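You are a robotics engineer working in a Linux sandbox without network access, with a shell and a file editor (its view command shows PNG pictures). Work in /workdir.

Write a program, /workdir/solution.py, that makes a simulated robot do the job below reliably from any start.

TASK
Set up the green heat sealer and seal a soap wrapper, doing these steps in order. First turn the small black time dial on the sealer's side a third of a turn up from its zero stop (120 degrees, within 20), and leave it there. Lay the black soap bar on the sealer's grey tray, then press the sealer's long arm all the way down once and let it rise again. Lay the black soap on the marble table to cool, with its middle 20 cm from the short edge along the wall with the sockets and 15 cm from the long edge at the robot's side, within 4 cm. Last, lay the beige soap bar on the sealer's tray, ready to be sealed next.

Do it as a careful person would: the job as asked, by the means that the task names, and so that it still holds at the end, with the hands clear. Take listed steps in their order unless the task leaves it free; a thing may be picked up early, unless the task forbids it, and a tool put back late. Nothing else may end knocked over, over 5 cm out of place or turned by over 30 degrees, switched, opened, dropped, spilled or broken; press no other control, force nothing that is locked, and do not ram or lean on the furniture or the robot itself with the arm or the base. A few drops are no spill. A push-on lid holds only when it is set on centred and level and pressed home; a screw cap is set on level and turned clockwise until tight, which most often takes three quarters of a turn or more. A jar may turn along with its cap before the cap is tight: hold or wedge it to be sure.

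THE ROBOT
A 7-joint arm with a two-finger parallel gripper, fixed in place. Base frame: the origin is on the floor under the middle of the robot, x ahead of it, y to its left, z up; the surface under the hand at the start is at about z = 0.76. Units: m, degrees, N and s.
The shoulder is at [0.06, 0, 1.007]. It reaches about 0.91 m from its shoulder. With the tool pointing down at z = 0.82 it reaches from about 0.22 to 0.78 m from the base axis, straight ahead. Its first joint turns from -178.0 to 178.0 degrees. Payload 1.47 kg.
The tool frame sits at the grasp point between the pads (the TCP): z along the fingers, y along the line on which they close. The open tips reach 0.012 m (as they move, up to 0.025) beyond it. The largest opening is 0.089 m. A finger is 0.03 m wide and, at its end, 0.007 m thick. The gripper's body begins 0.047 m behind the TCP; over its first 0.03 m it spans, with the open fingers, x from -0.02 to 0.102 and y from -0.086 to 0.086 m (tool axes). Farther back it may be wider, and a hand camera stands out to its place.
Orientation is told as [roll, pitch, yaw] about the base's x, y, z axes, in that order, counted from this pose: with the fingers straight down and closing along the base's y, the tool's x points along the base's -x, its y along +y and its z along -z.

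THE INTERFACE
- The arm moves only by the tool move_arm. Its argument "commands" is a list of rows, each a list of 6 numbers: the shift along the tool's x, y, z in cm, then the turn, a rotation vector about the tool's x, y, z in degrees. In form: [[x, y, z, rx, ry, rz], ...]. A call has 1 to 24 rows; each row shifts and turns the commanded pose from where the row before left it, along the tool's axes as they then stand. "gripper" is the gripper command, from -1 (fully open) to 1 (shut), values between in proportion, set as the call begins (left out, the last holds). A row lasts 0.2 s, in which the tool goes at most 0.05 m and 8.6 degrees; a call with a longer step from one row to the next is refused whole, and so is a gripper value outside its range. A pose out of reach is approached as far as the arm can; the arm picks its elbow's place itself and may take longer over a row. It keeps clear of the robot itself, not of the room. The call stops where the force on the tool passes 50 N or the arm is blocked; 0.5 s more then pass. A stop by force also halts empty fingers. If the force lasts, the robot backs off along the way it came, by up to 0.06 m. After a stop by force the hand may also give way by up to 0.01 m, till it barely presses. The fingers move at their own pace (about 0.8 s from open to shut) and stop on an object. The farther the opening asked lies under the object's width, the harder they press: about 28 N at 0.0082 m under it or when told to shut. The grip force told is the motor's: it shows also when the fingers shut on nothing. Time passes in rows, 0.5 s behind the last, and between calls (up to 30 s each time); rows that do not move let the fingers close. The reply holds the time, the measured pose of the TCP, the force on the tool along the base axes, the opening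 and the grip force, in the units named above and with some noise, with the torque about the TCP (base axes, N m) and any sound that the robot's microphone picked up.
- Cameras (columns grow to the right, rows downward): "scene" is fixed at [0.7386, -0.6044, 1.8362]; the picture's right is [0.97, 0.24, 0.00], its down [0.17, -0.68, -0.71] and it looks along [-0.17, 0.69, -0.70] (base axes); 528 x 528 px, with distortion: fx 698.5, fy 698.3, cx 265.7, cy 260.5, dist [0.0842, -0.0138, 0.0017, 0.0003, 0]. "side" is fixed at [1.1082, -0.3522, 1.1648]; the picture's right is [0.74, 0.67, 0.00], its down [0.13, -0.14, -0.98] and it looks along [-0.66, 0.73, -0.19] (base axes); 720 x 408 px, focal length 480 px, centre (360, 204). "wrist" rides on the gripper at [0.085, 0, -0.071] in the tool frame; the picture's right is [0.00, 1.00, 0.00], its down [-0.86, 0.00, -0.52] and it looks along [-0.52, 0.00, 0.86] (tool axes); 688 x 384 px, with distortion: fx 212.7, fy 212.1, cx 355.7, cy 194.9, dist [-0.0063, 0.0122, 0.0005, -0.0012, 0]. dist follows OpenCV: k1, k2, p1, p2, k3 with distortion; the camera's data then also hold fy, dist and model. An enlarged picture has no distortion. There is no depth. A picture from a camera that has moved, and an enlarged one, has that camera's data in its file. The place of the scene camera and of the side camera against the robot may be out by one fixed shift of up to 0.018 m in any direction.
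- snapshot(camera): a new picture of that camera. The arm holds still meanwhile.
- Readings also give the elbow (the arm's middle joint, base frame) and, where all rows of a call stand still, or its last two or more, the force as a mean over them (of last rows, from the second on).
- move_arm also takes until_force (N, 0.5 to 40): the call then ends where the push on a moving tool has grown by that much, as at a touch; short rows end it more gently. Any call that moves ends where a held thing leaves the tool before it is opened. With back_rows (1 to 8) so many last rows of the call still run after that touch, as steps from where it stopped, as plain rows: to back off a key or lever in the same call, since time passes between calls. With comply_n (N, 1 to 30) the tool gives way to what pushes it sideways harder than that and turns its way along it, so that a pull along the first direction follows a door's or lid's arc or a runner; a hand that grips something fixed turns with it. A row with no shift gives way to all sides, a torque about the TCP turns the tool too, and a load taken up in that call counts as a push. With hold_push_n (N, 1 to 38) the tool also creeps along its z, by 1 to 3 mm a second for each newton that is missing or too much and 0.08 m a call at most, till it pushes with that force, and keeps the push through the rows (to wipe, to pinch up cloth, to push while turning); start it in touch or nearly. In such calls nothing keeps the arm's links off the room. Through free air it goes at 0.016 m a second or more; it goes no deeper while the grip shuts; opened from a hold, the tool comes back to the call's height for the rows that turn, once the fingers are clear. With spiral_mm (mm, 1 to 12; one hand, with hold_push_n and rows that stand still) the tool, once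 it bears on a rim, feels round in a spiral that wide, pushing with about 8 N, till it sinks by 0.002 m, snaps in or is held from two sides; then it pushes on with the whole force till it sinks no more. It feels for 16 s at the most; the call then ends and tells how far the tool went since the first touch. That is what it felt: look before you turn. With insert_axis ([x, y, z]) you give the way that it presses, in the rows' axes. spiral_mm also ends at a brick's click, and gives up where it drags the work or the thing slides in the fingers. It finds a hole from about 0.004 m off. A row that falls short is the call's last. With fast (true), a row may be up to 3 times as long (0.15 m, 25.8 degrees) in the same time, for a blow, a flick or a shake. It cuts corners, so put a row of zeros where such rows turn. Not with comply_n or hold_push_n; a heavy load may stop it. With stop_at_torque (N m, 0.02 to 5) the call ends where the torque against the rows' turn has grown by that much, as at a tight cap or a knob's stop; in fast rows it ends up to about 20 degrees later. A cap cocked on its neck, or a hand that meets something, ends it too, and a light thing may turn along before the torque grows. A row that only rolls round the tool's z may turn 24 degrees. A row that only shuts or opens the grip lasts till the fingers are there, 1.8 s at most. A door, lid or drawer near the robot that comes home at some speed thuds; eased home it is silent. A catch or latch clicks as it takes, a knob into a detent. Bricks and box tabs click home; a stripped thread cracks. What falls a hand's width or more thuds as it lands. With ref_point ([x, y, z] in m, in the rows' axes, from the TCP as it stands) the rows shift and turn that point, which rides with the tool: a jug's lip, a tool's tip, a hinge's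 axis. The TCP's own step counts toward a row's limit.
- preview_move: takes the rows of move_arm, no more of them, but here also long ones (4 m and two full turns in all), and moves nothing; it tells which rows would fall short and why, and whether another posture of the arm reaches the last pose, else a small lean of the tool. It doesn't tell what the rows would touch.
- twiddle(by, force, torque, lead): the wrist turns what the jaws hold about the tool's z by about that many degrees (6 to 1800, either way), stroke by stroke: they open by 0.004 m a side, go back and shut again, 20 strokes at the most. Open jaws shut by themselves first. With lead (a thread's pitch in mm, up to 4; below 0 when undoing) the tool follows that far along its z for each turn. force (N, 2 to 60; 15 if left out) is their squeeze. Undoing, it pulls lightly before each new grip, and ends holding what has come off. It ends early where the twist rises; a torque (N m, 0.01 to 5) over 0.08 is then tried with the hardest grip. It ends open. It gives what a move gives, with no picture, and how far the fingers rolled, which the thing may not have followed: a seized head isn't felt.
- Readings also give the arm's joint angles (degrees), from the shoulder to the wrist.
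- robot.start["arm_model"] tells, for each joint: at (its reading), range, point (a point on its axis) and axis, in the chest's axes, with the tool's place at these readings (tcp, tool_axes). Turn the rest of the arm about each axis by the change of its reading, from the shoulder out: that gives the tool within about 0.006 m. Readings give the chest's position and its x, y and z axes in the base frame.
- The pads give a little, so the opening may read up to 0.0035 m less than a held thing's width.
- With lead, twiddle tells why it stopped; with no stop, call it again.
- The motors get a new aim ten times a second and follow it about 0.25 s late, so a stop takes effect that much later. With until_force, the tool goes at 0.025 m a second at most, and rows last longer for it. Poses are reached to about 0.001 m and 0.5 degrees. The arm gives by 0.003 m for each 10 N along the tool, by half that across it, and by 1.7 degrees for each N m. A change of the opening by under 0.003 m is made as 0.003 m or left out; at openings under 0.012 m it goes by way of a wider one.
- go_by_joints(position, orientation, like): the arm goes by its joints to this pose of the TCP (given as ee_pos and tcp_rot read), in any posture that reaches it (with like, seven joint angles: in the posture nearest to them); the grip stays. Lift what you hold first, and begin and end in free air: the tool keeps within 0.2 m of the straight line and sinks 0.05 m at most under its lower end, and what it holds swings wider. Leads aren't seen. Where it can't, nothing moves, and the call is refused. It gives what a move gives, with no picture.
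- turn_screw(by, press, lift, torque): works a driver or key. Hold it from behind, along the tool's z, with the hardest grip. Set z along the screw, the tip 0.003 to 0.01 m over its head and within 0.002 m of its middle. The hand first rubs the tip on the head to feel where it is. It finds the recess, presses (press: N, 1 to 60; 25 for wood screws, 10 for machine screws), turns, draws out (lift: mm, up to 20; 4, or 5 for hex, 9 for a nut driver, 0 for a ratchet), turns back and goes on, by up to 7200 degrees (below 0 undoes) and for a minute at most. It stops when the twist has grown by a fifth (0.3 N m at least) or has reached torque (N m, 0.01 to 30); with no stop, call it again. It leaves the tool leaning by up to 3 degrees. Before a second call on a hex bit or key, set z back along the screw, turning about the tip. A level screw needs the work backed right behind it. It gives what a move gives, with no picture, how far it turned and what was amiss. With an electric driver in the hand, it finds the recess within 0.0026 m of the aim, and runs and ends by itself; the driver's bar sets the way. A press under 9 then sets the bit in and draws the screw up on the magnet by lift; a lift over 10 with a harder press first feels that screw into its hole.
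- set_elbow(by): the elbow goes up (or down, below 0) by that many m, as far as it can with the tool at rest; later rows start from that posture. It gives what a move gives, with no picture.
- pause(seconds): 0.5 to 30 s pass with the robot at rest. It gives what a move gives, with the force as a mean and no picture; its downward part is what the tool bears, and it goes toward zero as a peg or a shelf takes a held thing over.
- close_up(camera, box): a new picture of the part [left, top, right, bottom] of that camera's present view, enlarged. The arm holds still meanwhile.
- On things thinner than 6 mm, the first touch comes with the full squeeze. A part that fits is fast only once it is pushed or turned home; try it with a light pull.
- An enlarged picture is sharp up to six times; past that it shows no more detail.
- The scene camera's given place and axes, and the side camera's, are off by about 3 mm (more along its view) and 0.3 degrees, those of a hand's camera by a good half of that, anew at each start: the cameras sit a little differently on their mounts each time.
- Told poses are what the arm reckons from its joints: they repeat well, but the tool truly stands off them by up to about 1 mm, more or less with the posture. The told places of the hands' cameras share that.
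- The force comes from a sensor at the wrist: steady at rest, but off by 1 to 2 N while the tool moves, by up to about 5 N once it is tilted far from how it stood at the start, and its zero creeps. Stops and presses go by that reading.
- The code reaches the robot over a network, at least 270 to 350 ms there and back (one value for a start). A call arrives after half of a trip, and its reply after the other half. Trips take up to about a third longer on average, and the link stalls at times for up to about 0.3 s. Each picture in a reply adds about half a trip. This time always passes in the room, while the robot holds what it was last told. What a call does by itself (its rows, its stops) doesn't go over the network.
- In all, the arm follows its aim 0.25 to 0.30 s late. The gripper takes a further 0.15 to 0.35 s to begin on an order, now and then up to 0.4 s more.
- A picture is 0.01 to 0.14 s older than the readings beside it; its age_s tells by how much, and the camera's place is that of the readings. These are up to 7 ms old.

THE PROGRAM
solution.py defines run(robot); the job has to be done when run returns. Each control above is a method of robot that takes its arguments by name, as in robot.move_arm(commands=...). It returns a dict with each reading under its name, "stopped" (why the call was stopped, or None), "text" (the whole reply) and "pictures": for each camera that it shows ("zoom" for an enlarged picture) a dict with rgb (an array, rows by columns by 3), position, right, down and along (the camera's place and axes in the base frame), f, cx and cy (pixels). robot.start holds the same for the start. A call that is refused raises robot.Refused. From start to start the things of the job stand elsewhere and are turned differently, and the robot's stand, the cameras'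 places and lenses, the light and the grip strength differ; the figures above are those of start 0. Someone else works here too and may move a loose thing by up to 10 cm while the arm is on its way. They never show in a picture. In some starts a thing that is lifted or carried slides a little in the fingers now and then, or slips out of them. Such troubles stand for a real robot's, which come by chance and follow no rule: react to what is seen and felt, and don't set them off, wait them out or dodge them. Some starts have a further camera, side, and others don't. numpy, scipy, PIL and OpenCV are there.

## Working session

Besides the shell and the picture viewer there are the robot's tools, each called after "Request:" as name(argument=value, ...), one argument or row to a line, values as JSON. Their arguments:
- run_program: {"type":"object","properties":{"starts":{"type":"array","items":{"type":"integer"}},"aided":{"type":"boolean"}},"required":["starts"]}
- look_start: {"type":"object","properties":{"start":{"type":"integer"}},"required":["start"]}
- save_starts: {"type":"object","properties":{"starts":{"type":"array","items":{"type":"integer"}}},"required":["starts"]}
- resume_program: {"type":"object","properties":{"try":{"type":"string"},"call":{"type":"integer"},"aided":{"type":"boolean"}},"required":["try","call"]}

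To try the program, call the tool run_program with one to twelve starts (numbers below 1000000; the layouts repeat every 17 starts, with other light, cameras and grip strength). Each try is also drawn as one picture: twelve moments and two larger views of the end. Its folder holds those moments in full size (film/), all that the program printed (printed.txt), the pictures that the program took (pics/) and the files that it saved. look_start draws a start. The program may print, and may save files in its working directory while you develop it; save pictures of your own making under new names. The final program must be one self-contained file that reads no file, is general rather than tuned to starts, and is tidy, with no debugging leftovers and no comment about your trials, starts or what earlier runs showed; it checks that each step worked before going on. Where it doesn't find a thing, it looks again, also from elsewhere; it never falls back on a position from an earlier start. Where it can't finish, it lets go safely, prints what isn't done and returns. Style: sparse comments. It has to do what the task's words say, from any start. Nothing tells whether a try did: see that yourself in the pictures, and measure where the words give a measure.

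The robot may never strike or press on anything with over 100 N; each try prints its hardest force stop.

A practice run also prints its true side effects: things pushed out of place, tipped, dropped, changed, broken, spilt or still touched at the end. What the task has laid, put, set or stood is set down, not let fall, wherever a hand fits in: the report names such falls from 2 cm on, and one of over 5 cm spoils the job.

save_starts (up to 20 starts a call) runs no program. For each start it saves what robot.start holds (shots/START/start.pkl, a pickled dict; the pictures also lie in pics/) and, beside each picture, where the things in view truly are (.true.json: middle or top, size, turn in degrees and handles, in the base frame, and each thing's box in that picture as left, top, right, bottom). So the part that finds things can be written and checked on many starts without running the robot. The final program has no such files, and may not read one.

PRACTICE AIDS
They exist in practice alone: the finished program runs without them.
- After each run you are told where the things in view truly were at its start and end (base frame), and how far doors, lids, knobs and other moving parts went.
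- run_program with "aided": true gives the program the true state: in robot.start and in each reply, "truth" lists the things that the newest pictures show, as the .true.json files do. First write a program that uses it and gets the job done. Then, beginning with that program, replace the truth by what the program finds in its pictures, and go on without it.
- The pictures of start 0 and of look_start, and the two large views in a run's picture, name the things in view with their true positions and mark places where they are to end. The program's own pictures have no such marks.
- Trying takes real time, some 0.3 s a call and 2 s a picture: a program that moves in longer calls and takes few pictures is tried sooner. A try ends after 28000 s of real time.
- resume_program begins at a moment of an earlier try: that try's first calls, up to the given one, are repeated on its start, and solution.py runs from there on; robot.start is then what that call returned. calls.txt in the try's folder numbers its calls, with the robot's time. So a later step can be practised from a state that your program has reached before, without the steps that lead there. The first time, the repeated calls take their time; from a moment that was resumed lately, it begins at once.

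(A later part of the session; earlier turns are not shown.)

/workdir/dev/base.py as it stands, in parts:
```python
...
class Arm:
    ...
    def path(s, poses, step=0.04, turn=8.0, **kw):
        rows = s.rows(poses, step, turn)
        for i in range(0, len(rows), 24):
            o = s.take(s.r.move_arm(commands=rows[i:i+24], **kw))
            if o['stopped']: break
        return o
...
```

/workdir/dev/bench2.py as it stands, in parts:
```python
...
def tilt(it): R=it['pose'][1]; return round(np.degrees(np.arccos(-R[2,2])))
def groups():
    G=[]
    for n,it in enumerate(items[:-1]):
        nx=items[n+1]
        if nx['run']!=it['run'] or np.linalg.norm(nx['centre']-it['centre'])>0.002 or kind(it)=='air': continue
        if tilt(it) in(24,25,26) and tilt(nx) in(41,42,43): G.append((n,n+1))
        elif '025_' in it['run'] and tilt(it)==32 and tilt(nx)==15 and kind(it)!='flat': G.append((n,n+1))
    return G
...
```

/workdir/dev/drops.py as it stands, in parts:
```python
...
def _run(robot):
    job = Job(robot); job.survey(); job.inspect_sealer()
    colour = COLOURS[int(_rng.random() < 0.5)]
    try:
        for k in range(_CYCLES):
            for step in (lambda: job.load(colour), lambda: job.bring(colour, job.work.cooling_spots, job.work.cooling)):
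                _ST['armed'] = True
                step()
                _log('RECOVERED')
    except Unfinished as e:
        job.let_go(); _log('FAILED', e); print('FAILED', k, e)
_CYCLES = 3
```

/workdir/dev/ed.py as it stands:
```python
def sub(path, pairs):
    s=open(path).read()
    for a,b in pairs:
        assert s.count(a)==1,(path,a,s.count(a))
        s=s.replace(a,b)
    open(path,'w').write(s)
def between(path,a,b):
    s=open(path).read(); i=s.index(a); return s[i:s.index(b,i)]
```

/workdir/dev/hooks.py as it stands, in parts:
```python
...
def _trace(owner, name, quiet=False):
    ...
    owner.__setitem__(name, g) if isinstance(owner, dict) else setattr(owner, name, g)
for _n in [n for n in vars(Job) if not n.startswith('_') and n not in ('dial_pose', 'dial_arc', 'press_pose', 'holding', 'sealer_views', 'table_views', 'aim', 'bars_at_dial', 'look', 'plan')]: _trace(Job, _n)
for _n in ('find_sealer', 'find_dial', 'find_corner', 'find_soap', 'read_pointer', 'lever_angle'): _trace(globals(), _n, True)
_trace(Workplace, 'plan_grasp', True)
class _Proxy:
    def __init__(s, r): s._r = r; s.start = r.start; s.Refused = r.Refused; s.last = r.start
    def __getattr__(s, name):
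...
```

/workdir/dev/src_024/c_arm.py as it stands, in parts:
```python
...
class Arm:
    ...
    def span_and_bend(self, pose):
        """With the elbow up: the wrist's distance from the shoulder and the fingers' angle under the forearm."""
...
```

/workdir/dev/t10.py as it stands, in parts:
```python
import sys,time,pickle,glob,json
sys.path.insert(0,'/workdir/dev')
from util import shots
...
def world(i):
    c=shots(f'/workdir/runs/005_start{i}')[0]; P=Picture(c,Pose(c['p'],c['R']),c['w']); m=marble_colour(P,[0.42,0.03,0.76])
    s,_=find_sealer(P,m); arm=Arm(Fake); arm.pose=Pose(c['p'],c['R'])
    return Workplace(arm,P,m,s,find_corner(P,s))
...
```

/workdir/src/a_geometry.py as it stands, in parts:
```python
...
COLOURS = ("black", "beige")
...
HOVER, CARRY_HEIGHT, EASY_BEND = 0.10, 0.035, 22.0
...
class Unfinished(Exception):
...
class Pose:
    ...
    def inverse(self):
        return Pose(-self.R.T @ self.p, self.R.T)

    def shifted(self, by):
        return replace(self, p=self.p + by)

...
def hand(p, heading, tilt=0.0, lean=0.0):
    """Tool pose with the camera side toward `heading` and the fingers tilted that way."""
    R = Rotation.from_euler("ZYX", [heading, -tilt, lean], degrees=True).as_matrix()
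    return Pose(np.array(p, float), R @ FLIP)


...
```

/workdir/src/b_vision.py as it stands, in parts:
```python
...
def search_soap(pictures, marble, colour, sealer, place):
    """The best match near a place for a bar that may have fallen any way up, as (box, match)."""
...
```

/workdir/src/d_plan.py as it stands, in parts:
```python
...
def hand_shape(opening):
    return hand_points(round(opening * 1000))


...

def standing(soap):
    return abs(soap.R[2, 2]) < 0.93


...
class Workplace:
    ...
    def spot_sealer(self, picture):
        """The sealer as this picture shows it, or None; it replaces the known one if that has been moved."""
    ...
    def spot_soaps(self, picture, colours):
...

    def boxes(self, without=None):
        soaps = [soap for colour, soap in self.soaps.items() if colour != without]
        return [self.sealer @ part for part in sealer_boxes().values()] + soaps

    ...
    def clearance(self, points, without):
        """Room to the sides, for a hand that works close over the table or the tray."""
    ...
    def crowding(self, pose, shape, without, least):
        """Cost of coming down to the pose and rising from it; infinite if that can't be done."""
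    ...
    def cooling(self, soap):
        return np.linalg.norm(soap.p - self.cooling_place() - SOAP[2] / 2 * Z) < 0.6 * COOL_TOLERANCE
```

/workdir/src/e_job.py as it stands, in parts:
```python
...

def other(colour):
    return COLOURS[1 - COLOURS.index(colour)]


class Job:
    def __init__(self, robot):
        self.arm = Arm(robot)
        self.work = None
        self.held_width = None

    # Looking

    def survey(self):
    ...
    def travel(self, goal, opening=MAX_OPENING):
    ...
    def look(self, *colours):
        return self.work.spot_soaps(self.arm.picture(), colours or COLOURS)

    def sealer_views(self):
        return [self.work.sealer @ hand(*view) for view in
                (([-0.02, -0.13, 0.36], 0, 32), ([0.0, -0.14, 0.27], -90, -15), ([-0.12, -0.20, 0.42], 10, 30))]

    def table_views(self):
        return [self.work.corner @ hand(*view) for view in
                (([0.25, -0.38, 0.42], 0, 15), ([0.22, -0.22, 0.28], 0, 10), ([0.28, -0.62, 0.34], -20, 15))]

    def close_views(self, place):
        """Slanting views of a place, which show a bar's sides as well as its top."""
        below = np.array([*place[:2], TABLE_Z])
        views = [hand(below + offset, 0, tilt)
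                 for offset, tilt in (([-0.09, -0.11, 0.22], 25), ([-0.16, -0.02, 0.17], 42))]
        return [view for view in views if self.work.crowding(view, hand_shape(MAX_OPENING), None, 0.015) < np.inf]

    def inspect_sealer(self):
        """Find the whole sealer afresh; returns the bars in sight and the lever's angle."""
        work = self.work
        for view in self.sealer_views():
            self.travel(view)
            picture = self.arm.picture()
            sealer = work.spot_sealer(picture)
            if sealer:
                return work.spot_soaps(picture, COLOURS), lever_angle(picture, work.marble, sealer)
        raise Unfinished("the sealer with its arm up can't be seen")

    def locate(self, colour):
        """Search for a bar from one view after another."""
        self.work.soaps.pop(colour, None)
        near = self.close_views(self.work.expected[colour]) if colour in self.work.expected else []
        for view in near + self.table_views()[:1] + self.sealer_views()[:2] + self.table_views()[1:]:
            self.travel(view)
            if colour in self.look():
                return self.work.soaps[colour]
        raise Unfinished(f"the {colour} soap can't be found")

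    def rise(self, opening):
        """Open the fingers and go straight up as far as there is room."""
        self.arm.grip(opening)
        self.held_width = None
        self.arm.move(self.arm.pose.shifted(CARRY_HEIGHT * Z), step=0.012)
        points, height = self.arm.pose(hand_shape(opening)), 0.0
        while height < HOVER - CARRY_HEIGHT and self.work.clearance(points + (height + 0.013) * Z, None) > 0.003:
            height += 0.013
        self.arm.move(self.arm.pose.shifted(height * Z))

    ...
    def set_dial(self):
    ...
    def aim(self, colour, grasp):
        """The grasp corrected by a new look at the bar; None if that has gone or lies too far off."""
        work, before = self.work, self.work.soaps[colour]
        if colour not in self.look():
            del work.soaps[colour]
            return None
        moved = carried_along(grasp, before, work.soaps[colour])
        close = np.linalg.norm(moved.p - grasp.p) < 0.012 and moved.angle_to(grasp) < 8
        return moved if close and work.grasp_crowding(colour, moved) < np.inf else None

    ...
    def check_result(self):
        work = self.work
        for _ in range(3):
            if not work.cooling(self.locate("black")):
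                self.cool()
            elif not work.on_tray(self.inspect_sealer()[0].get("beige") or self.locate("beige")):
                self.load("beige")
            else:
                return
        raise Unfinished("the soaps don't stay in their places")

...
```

```bash
cd /workdir && grep -A7 "> close_views" runs/026_start4/dev.log | grep -E "close_views \[|travel" | head -24 | cut -c1-100; python - <<'EOF'
import sys; sys.path.insert(0,'/workdir/dev')
from t10 import *
w=world(4)
for place in ([0.64,0.22],[0.6,0.17],[0.75,0.23]):
  for off,t in (([-0.09, -0.11, 0.22], 25), ([-0.16, -0.02, 0.17], 42),([-0.19, -0.02, 0.19], 35)):
    v=hand(np.array([*place,0.76])+off,0,t); print(place,off,w.arm.span_and_bend(v),w.arm.span_and_bend(v.shifted(HOVER*Z)),w.crowding(v,hand_shape(0.089),None,0.015))
EOF
```

```text
    > close_views [0.6719 0.2012 0.7984]
    > travel <[0.5819 0.0912 0.98  ] h0.0 t25.0 l0.0>
          > close_views [0.5741 0.1837 0.808 ]
          > travel <[0.4841 0.0737 0.98  ] h0.0 t25.0 l0.0>
  > close_views [0.6332 0.2637 0.7994]
  > travel <[0.5432 0.1537 0.98  ] h0.0 t25.0 l0.0>
    > close_views [0.6427 0.234  0.7933]
    > travel <[0.5527 0.124  0.98  ] h0.0 t25.0 l0.0>
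          > close_views [0.582 0.208 0.8  ]
          > travel <[0.492 0.098 0.98 ] h0.0 t25.0 l0.0>
  > close_views [0.6427 0.1896 0.7653]
  > travel <[0.5527 0.0796 0.98  ] h0.0 t25.0 l0.0>
        > close_views [0.5854 0.192  0.772 ]
        > travel <[0.4954 0.082  0.98  ] h0.0 t25.0 l0.0>
    > close_views [0.6784 0.253  0.7976]
    > travel <[0.5884 0.143  0.98  ] h0.0 t25.0 l0.0>
          > close_views [0.6005 0.1945 0.787 ]
          > travel <[0.5105 0.0845 0.98  ] h0.0 t25.0 l0.0>
          > close_views [0.541 0.195 0.787]
          > travel <[0.451 0.085 0.98 ] h0.0 t25.0 l0.0>
  > close_views [0.6823 0.2366 0.828 ]
  > travel <[0.5923 0.1266 0.98  ] h0.0 t25.0 l0.0>
        > close_views [0.5984 0.2079 0.772 ]
        > travel <[0.5084 0.0979 0.98  ] h0.0 t25.0 l0.0>
[0.64, 0.22] [-0.09, -0.11, 0.22] (np.float64(0.37097009700644923), np.float64(31.056999870709433)) (np.float64(0.4252791124046555), np.float64(47.991283778700286)) 0.0
[0.64, 0.22] [-0.16, -0.02, 0.17] (np.float64(0.26966331051812753), np.float64(1.8304529765874733)) (np.float64(0.31150424338879207), np.float64(22.376126756106586)) inf
[0.64, 0.22] [-0.19, -0.02, 0.19] (np.float64(0.27599759167162574), np.float64(17.916189871070593)) (np.float64(0.33018360528981694), np.float64(37.35608670425526)) 0.10209525322323518
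[0.6, 0.17] [-0.09, -0.11, 0.22] (np.float64(0.3266900797980891), np.float64(30.95057153338324)) (np.float64(0.3870251706311441), np.float64(48.53142919120153)) 0.0
[0.6, 0.17] [-0.16, -0.02, 0.17] (np.float64(0.21109886030789599), np.float64(2.303513463046521)) (np.float64(0.2616476541271427), np.float64(25.365456428743165)) inf
[0.6, 0.17] [-0.19, -0.02, 0.19] (np.float64(0.22080044765326245), np.float64(20.79124286841649)) (np.float64(0.2850743638297899), np.float64(41.22938788415751)) 0.030218928289587766
[0.75, 0.23] [-0.09, -0.11, 0.22] (np.float64(0.47089243989239044), np.float64(34.27831808368558)) (np.float64(0.5146889582697953), np.float64(49.897380411104564)) 0.0
[0.75, 0.23] [-0.16, -0.02, 0.17] (np.float64(0.365511968398635), np.float64(0.6495919241031487)) (np.float64(0.39606578767900735), np.float64(17.606464926131814)) inf
[0.75, 0.23] [-0.19, -0.02, 0.19] (np.float64(0.366411795488135), np.float64(14.539037539003289)) (np.float64(0.40771480999785675), np.float64(31.610086307547277)) 0.1865240615249178
```

```bash
cd /workdir && python - <<'EOF'
import sys; sys.path.insert(0,'/workdir/dev')
from ed import *
p='/workdir/src/e_job.py'
sub(p,[(between(p,"    def close_views(self, place):","    def inspect_sealer"),'''    def close_views(self, place):
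        """Two slanting views of a place, which between them show how a bar lies there."""
        x, y, _ = self.work.corner.inverse()(place)
        stands = [(max(x - back, 0.18), min(y, -0.17) - aside) for back, aside in ((0.07, 0.14), (0.17, -0.01))]
        return [self.work.corner @ hand([*stand, 0.22], 0, 15 + 100 * (x - stand[0])) for stand in stands]

    def picture_from(self, view):
        self.travel(view)
        return self.arm.picture()

'''),
('''            self.travel(view)
            picture = self.arm.picture()
            sealer = work.spot_sealer(picture)''','''            picture = self.picture_from(view)
            sealer = work.spot_sealer(picture)'''),
(between(p,"    def locate(self, colour):","    def rise("),'''    def locate(self, colour):
        """Search for a bar, first closely where it is expected and then from one view after another."""
        work = self.work
        work.soaps.pop(colour, None)
        if colour in work.expected:
            work.search([self.picture_from(view) for view in self.close_views(work.expected[colour])], colour)
        for view in self.table_views()[:1] + self.sealer_views()[:2] + self.table_views()[1:]:
            if colour not in work.soaps:
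                work.spot_soaps(self.picture_from(view), COLOURS)
        if colour not in work.soaps:
            raise Unfinished(f"the {colour} soap can't be found")
        return work.soaps[colour]

'''),
('''            if colour not in self.look():
                self.locate(colour)
        return self.work.soaps[colour] if laid else None''','''            if not laid or colour not in self.look():
                self.locate(colour)
        return self.work.soaps[colour] if laid else None'''),
('''            if not work.cooling(self.locate("black")):''','''            seen = work.spot_soaps(self.picture_from(self.table_views()[0]), COLOURS)
            if not work.cooling(seen.get("black") or self.locate("black")):'''),
])
p='/workdir/src/d_plan.py'
sub(p,[("    def boxes(self, without=None):",'''    def search(self, pictures, colour):
        self.spot_soaps(pictures[0], [other(colour)])
        place = np.array([*self.expected[colour][:2], self.sealer.p[2]])
        soap, match = search_soap(pictures, self.marble, colour, self.sealer, place)
        if match > 0.5:
            self.soaps[colour], self.expected[colour] = soap, soap.p

    def boxes(self, without=None):''')])
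o=between('/workdir/src/e_job.py',"def other(colour):","class Job:")
sub('/workdir/src/e_job.py',[(o,"")]); sub(p,[("def standing(soap):",o+"def standing(soap):")])
sub('/workdir/dev/hooks.py',[("'bars_at_dial', 'look', 'plan')","'bars_at_dial', 'look', 'plan', 'close_views', 'picture_from')"),("'find_soap', 'read_pointer'","'find_soap', 'search_soap', 'read_pointer'"),("_trace(Workplace, 'plan_grasp', True)\n","_trace(Workplace, 'plan_grasp', True)\n_trace(Workplace, 'plan_nudge', True)\n")])
sub('/workdir/dev/drops.py',[("job.survey(); job.inspect_sealer()","job.survey(); job.set_dial() if _DIAL else job.inspect_sealer()"),("_CYCLES = 3","_CYCLES, _DIAL = 2, False")])
s=open('/workdir/dev/bench2.py').read()
s=s.replace("if tilt(it) in(24,25,26) and tilt(nx) in(41,42,43): G.append((n,n+1))","if '026_' not in it['run'] and abs(it['pose'][0][2]-0.98)<0.006 and abs(nx['pose'][0][2]-0.98)<0.006 and nx['pose'][0][1]-it['pose'][0][1]>0.12: G.append((n,n+1))")
open('/workdir/dev/bench2.py','w').write(s)
EOF
python - <<'EOF'
import sys; sys.path.insert(0,'/workdir/dev')
from t10 import *
exec(open('/workdir/src/e_job.py').read())
for i in (4,7,10):
  w=world(i); j=Job.__new__(Job); j.work=w; j.arm=w.arm; worst={}
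  for x,y in product(np.arange(0.05,0.62,0.04),np.arange(-0.6,-0.03,0.04)):
    for k,v in enumerate(j.close_views(w.corner([x,y,0]))):
        sp,b=w.arm.span_and_bend(v); c=w.clearance(v(hand_shape(0.089)),None)
        for key,val in (('span',sp),('-span',-sp),('bend',b),('clear',c)): worst[key]=min(worst.get(key,(9e9,)),(round(float(val),3),round(float(x),2),round(float(y),2),k))
  print(i,worst)
EOF
./build.sh dev/hooks.py dev/drops.py
```

```text
4 {'span': (0.211, 0.33, -0.44, 1), '-span': (-0.627, 0.61, -0.6, 0), 'bend': (18.95, 0.53, -0.44, 1), 'clear': (0.076, 0.61, -0.2, 1)}
7 {'span': (0.252, 0.33, -0.4, 1), '-span': (-0.695, 0.61, -0.6, 0), 'bend': (18.997, 0.45, -0.4, 1), 'clear': (0.072, 0.61, -0.16, 1)}
10 {'span': (0.209, 0.33, -0.36, 1), '-span': (-0.675, 0.61, -0.6, 0), 'bend': (18.918, 0.53, -0.36, 1), 'clear': (0.077, 0.61, -0.2, 1)}
1515 solution.py
```

```bash
cd /workdir && ls && ls dev runs | head -150 && wc -l src/*.py && cat build.sh
```

```text
__pycache__
build.sh
dev
pics
runs
shots
solution.py
src
start0
dev:
base.py
bench.py
bench2.py
brief.py
cache.py
clean_brief.py
cov.py
cov2.py
cov3.py
cov4.py
dbrief.py
dialonly.py
draft_vision.py
drops.py
e1.py
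e2.py
e3.py
ed.py
edge.py
exp_press.py
final_candidate_1.py
final_candidate_2.py
forces.py
held.py
hooks.py
items.pkl
items2.pkl
items2.py
m1.png
m2.png
m3.png
mc.py
mc2.py
mont.py
n1.py
res2.pkl
res_beige_a.pkl
res_beige_b.pkl
res_beige_base.pkl
res_beige_c.pkl
res_beige_n1.pkl
res_beige_o1.pkl
res_black_base.pkl
res_black_k.pkl
res_black_n1.pkl
res_black_o1.pkl
resume_cool.py
skew.py
solution_clean_v1.py
src_015
src_019
src_024
stats.py
strip.py
t1.py
t10.py
t11.py
t12.py
t13.py
t14.py
t15.py
t16.py
t2.py
t3.py
t4.py
t5.py
t6.py
t7.py
t8.py
t9.py
truthy.py
util.py
v1.py
v2.py
v3.py
v4.py
v5.py
v6.py
v7.py
v8.py
var_a.py
var_b.py
var_c.py
var_k.py
var_old.py
vis.py
w1.py
w2.py
w3.py
w4.py

runs:
002_start0
003_start0
004_start0
005_start1
005_start10
005_start11
005_start12
005_start2
005_start3
005_start4
005_start5
005_start6
005_start7
005_start8
005_start9
006_start0
007_start0
008_start0
008_start1
009_start11
009_start12
009_start2
009_start3
009_start4
009_start5
009_start6
009_start7
010_start12
010_start13
010_start2
010_start3
010_start6
010_start7
011_start10
011_start11
011_start14
011_start15
011_start16
011_start5
011_start8
011_start9
012_start10
012_start5
012_start8
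012_start9
013_start17
013_start18
013_start19
013_start20
013_start21
013_start22
013_start23
013_start24
013_start25
013_start26
013_start27
013_start28
  171 src/a_geometry.py
  452 src/b_vision.py
  116 src/c_arm.py
  269 src/d_plan.py
  420 src/e_job.py
 1428 total
#!/bin/sh
cd /workdir && python - "$@" <<'PY'
import glob, sys
parts = [open(f).read().strip('\n') for f in sorted(glob.glob('src/*.py')) + sys.argv[1:]]
open('solution.py', 'w').write('\n\n\n'.join(parts) + '\n')
PY
python -m py_compile solution.py && wc -l solution.py
```

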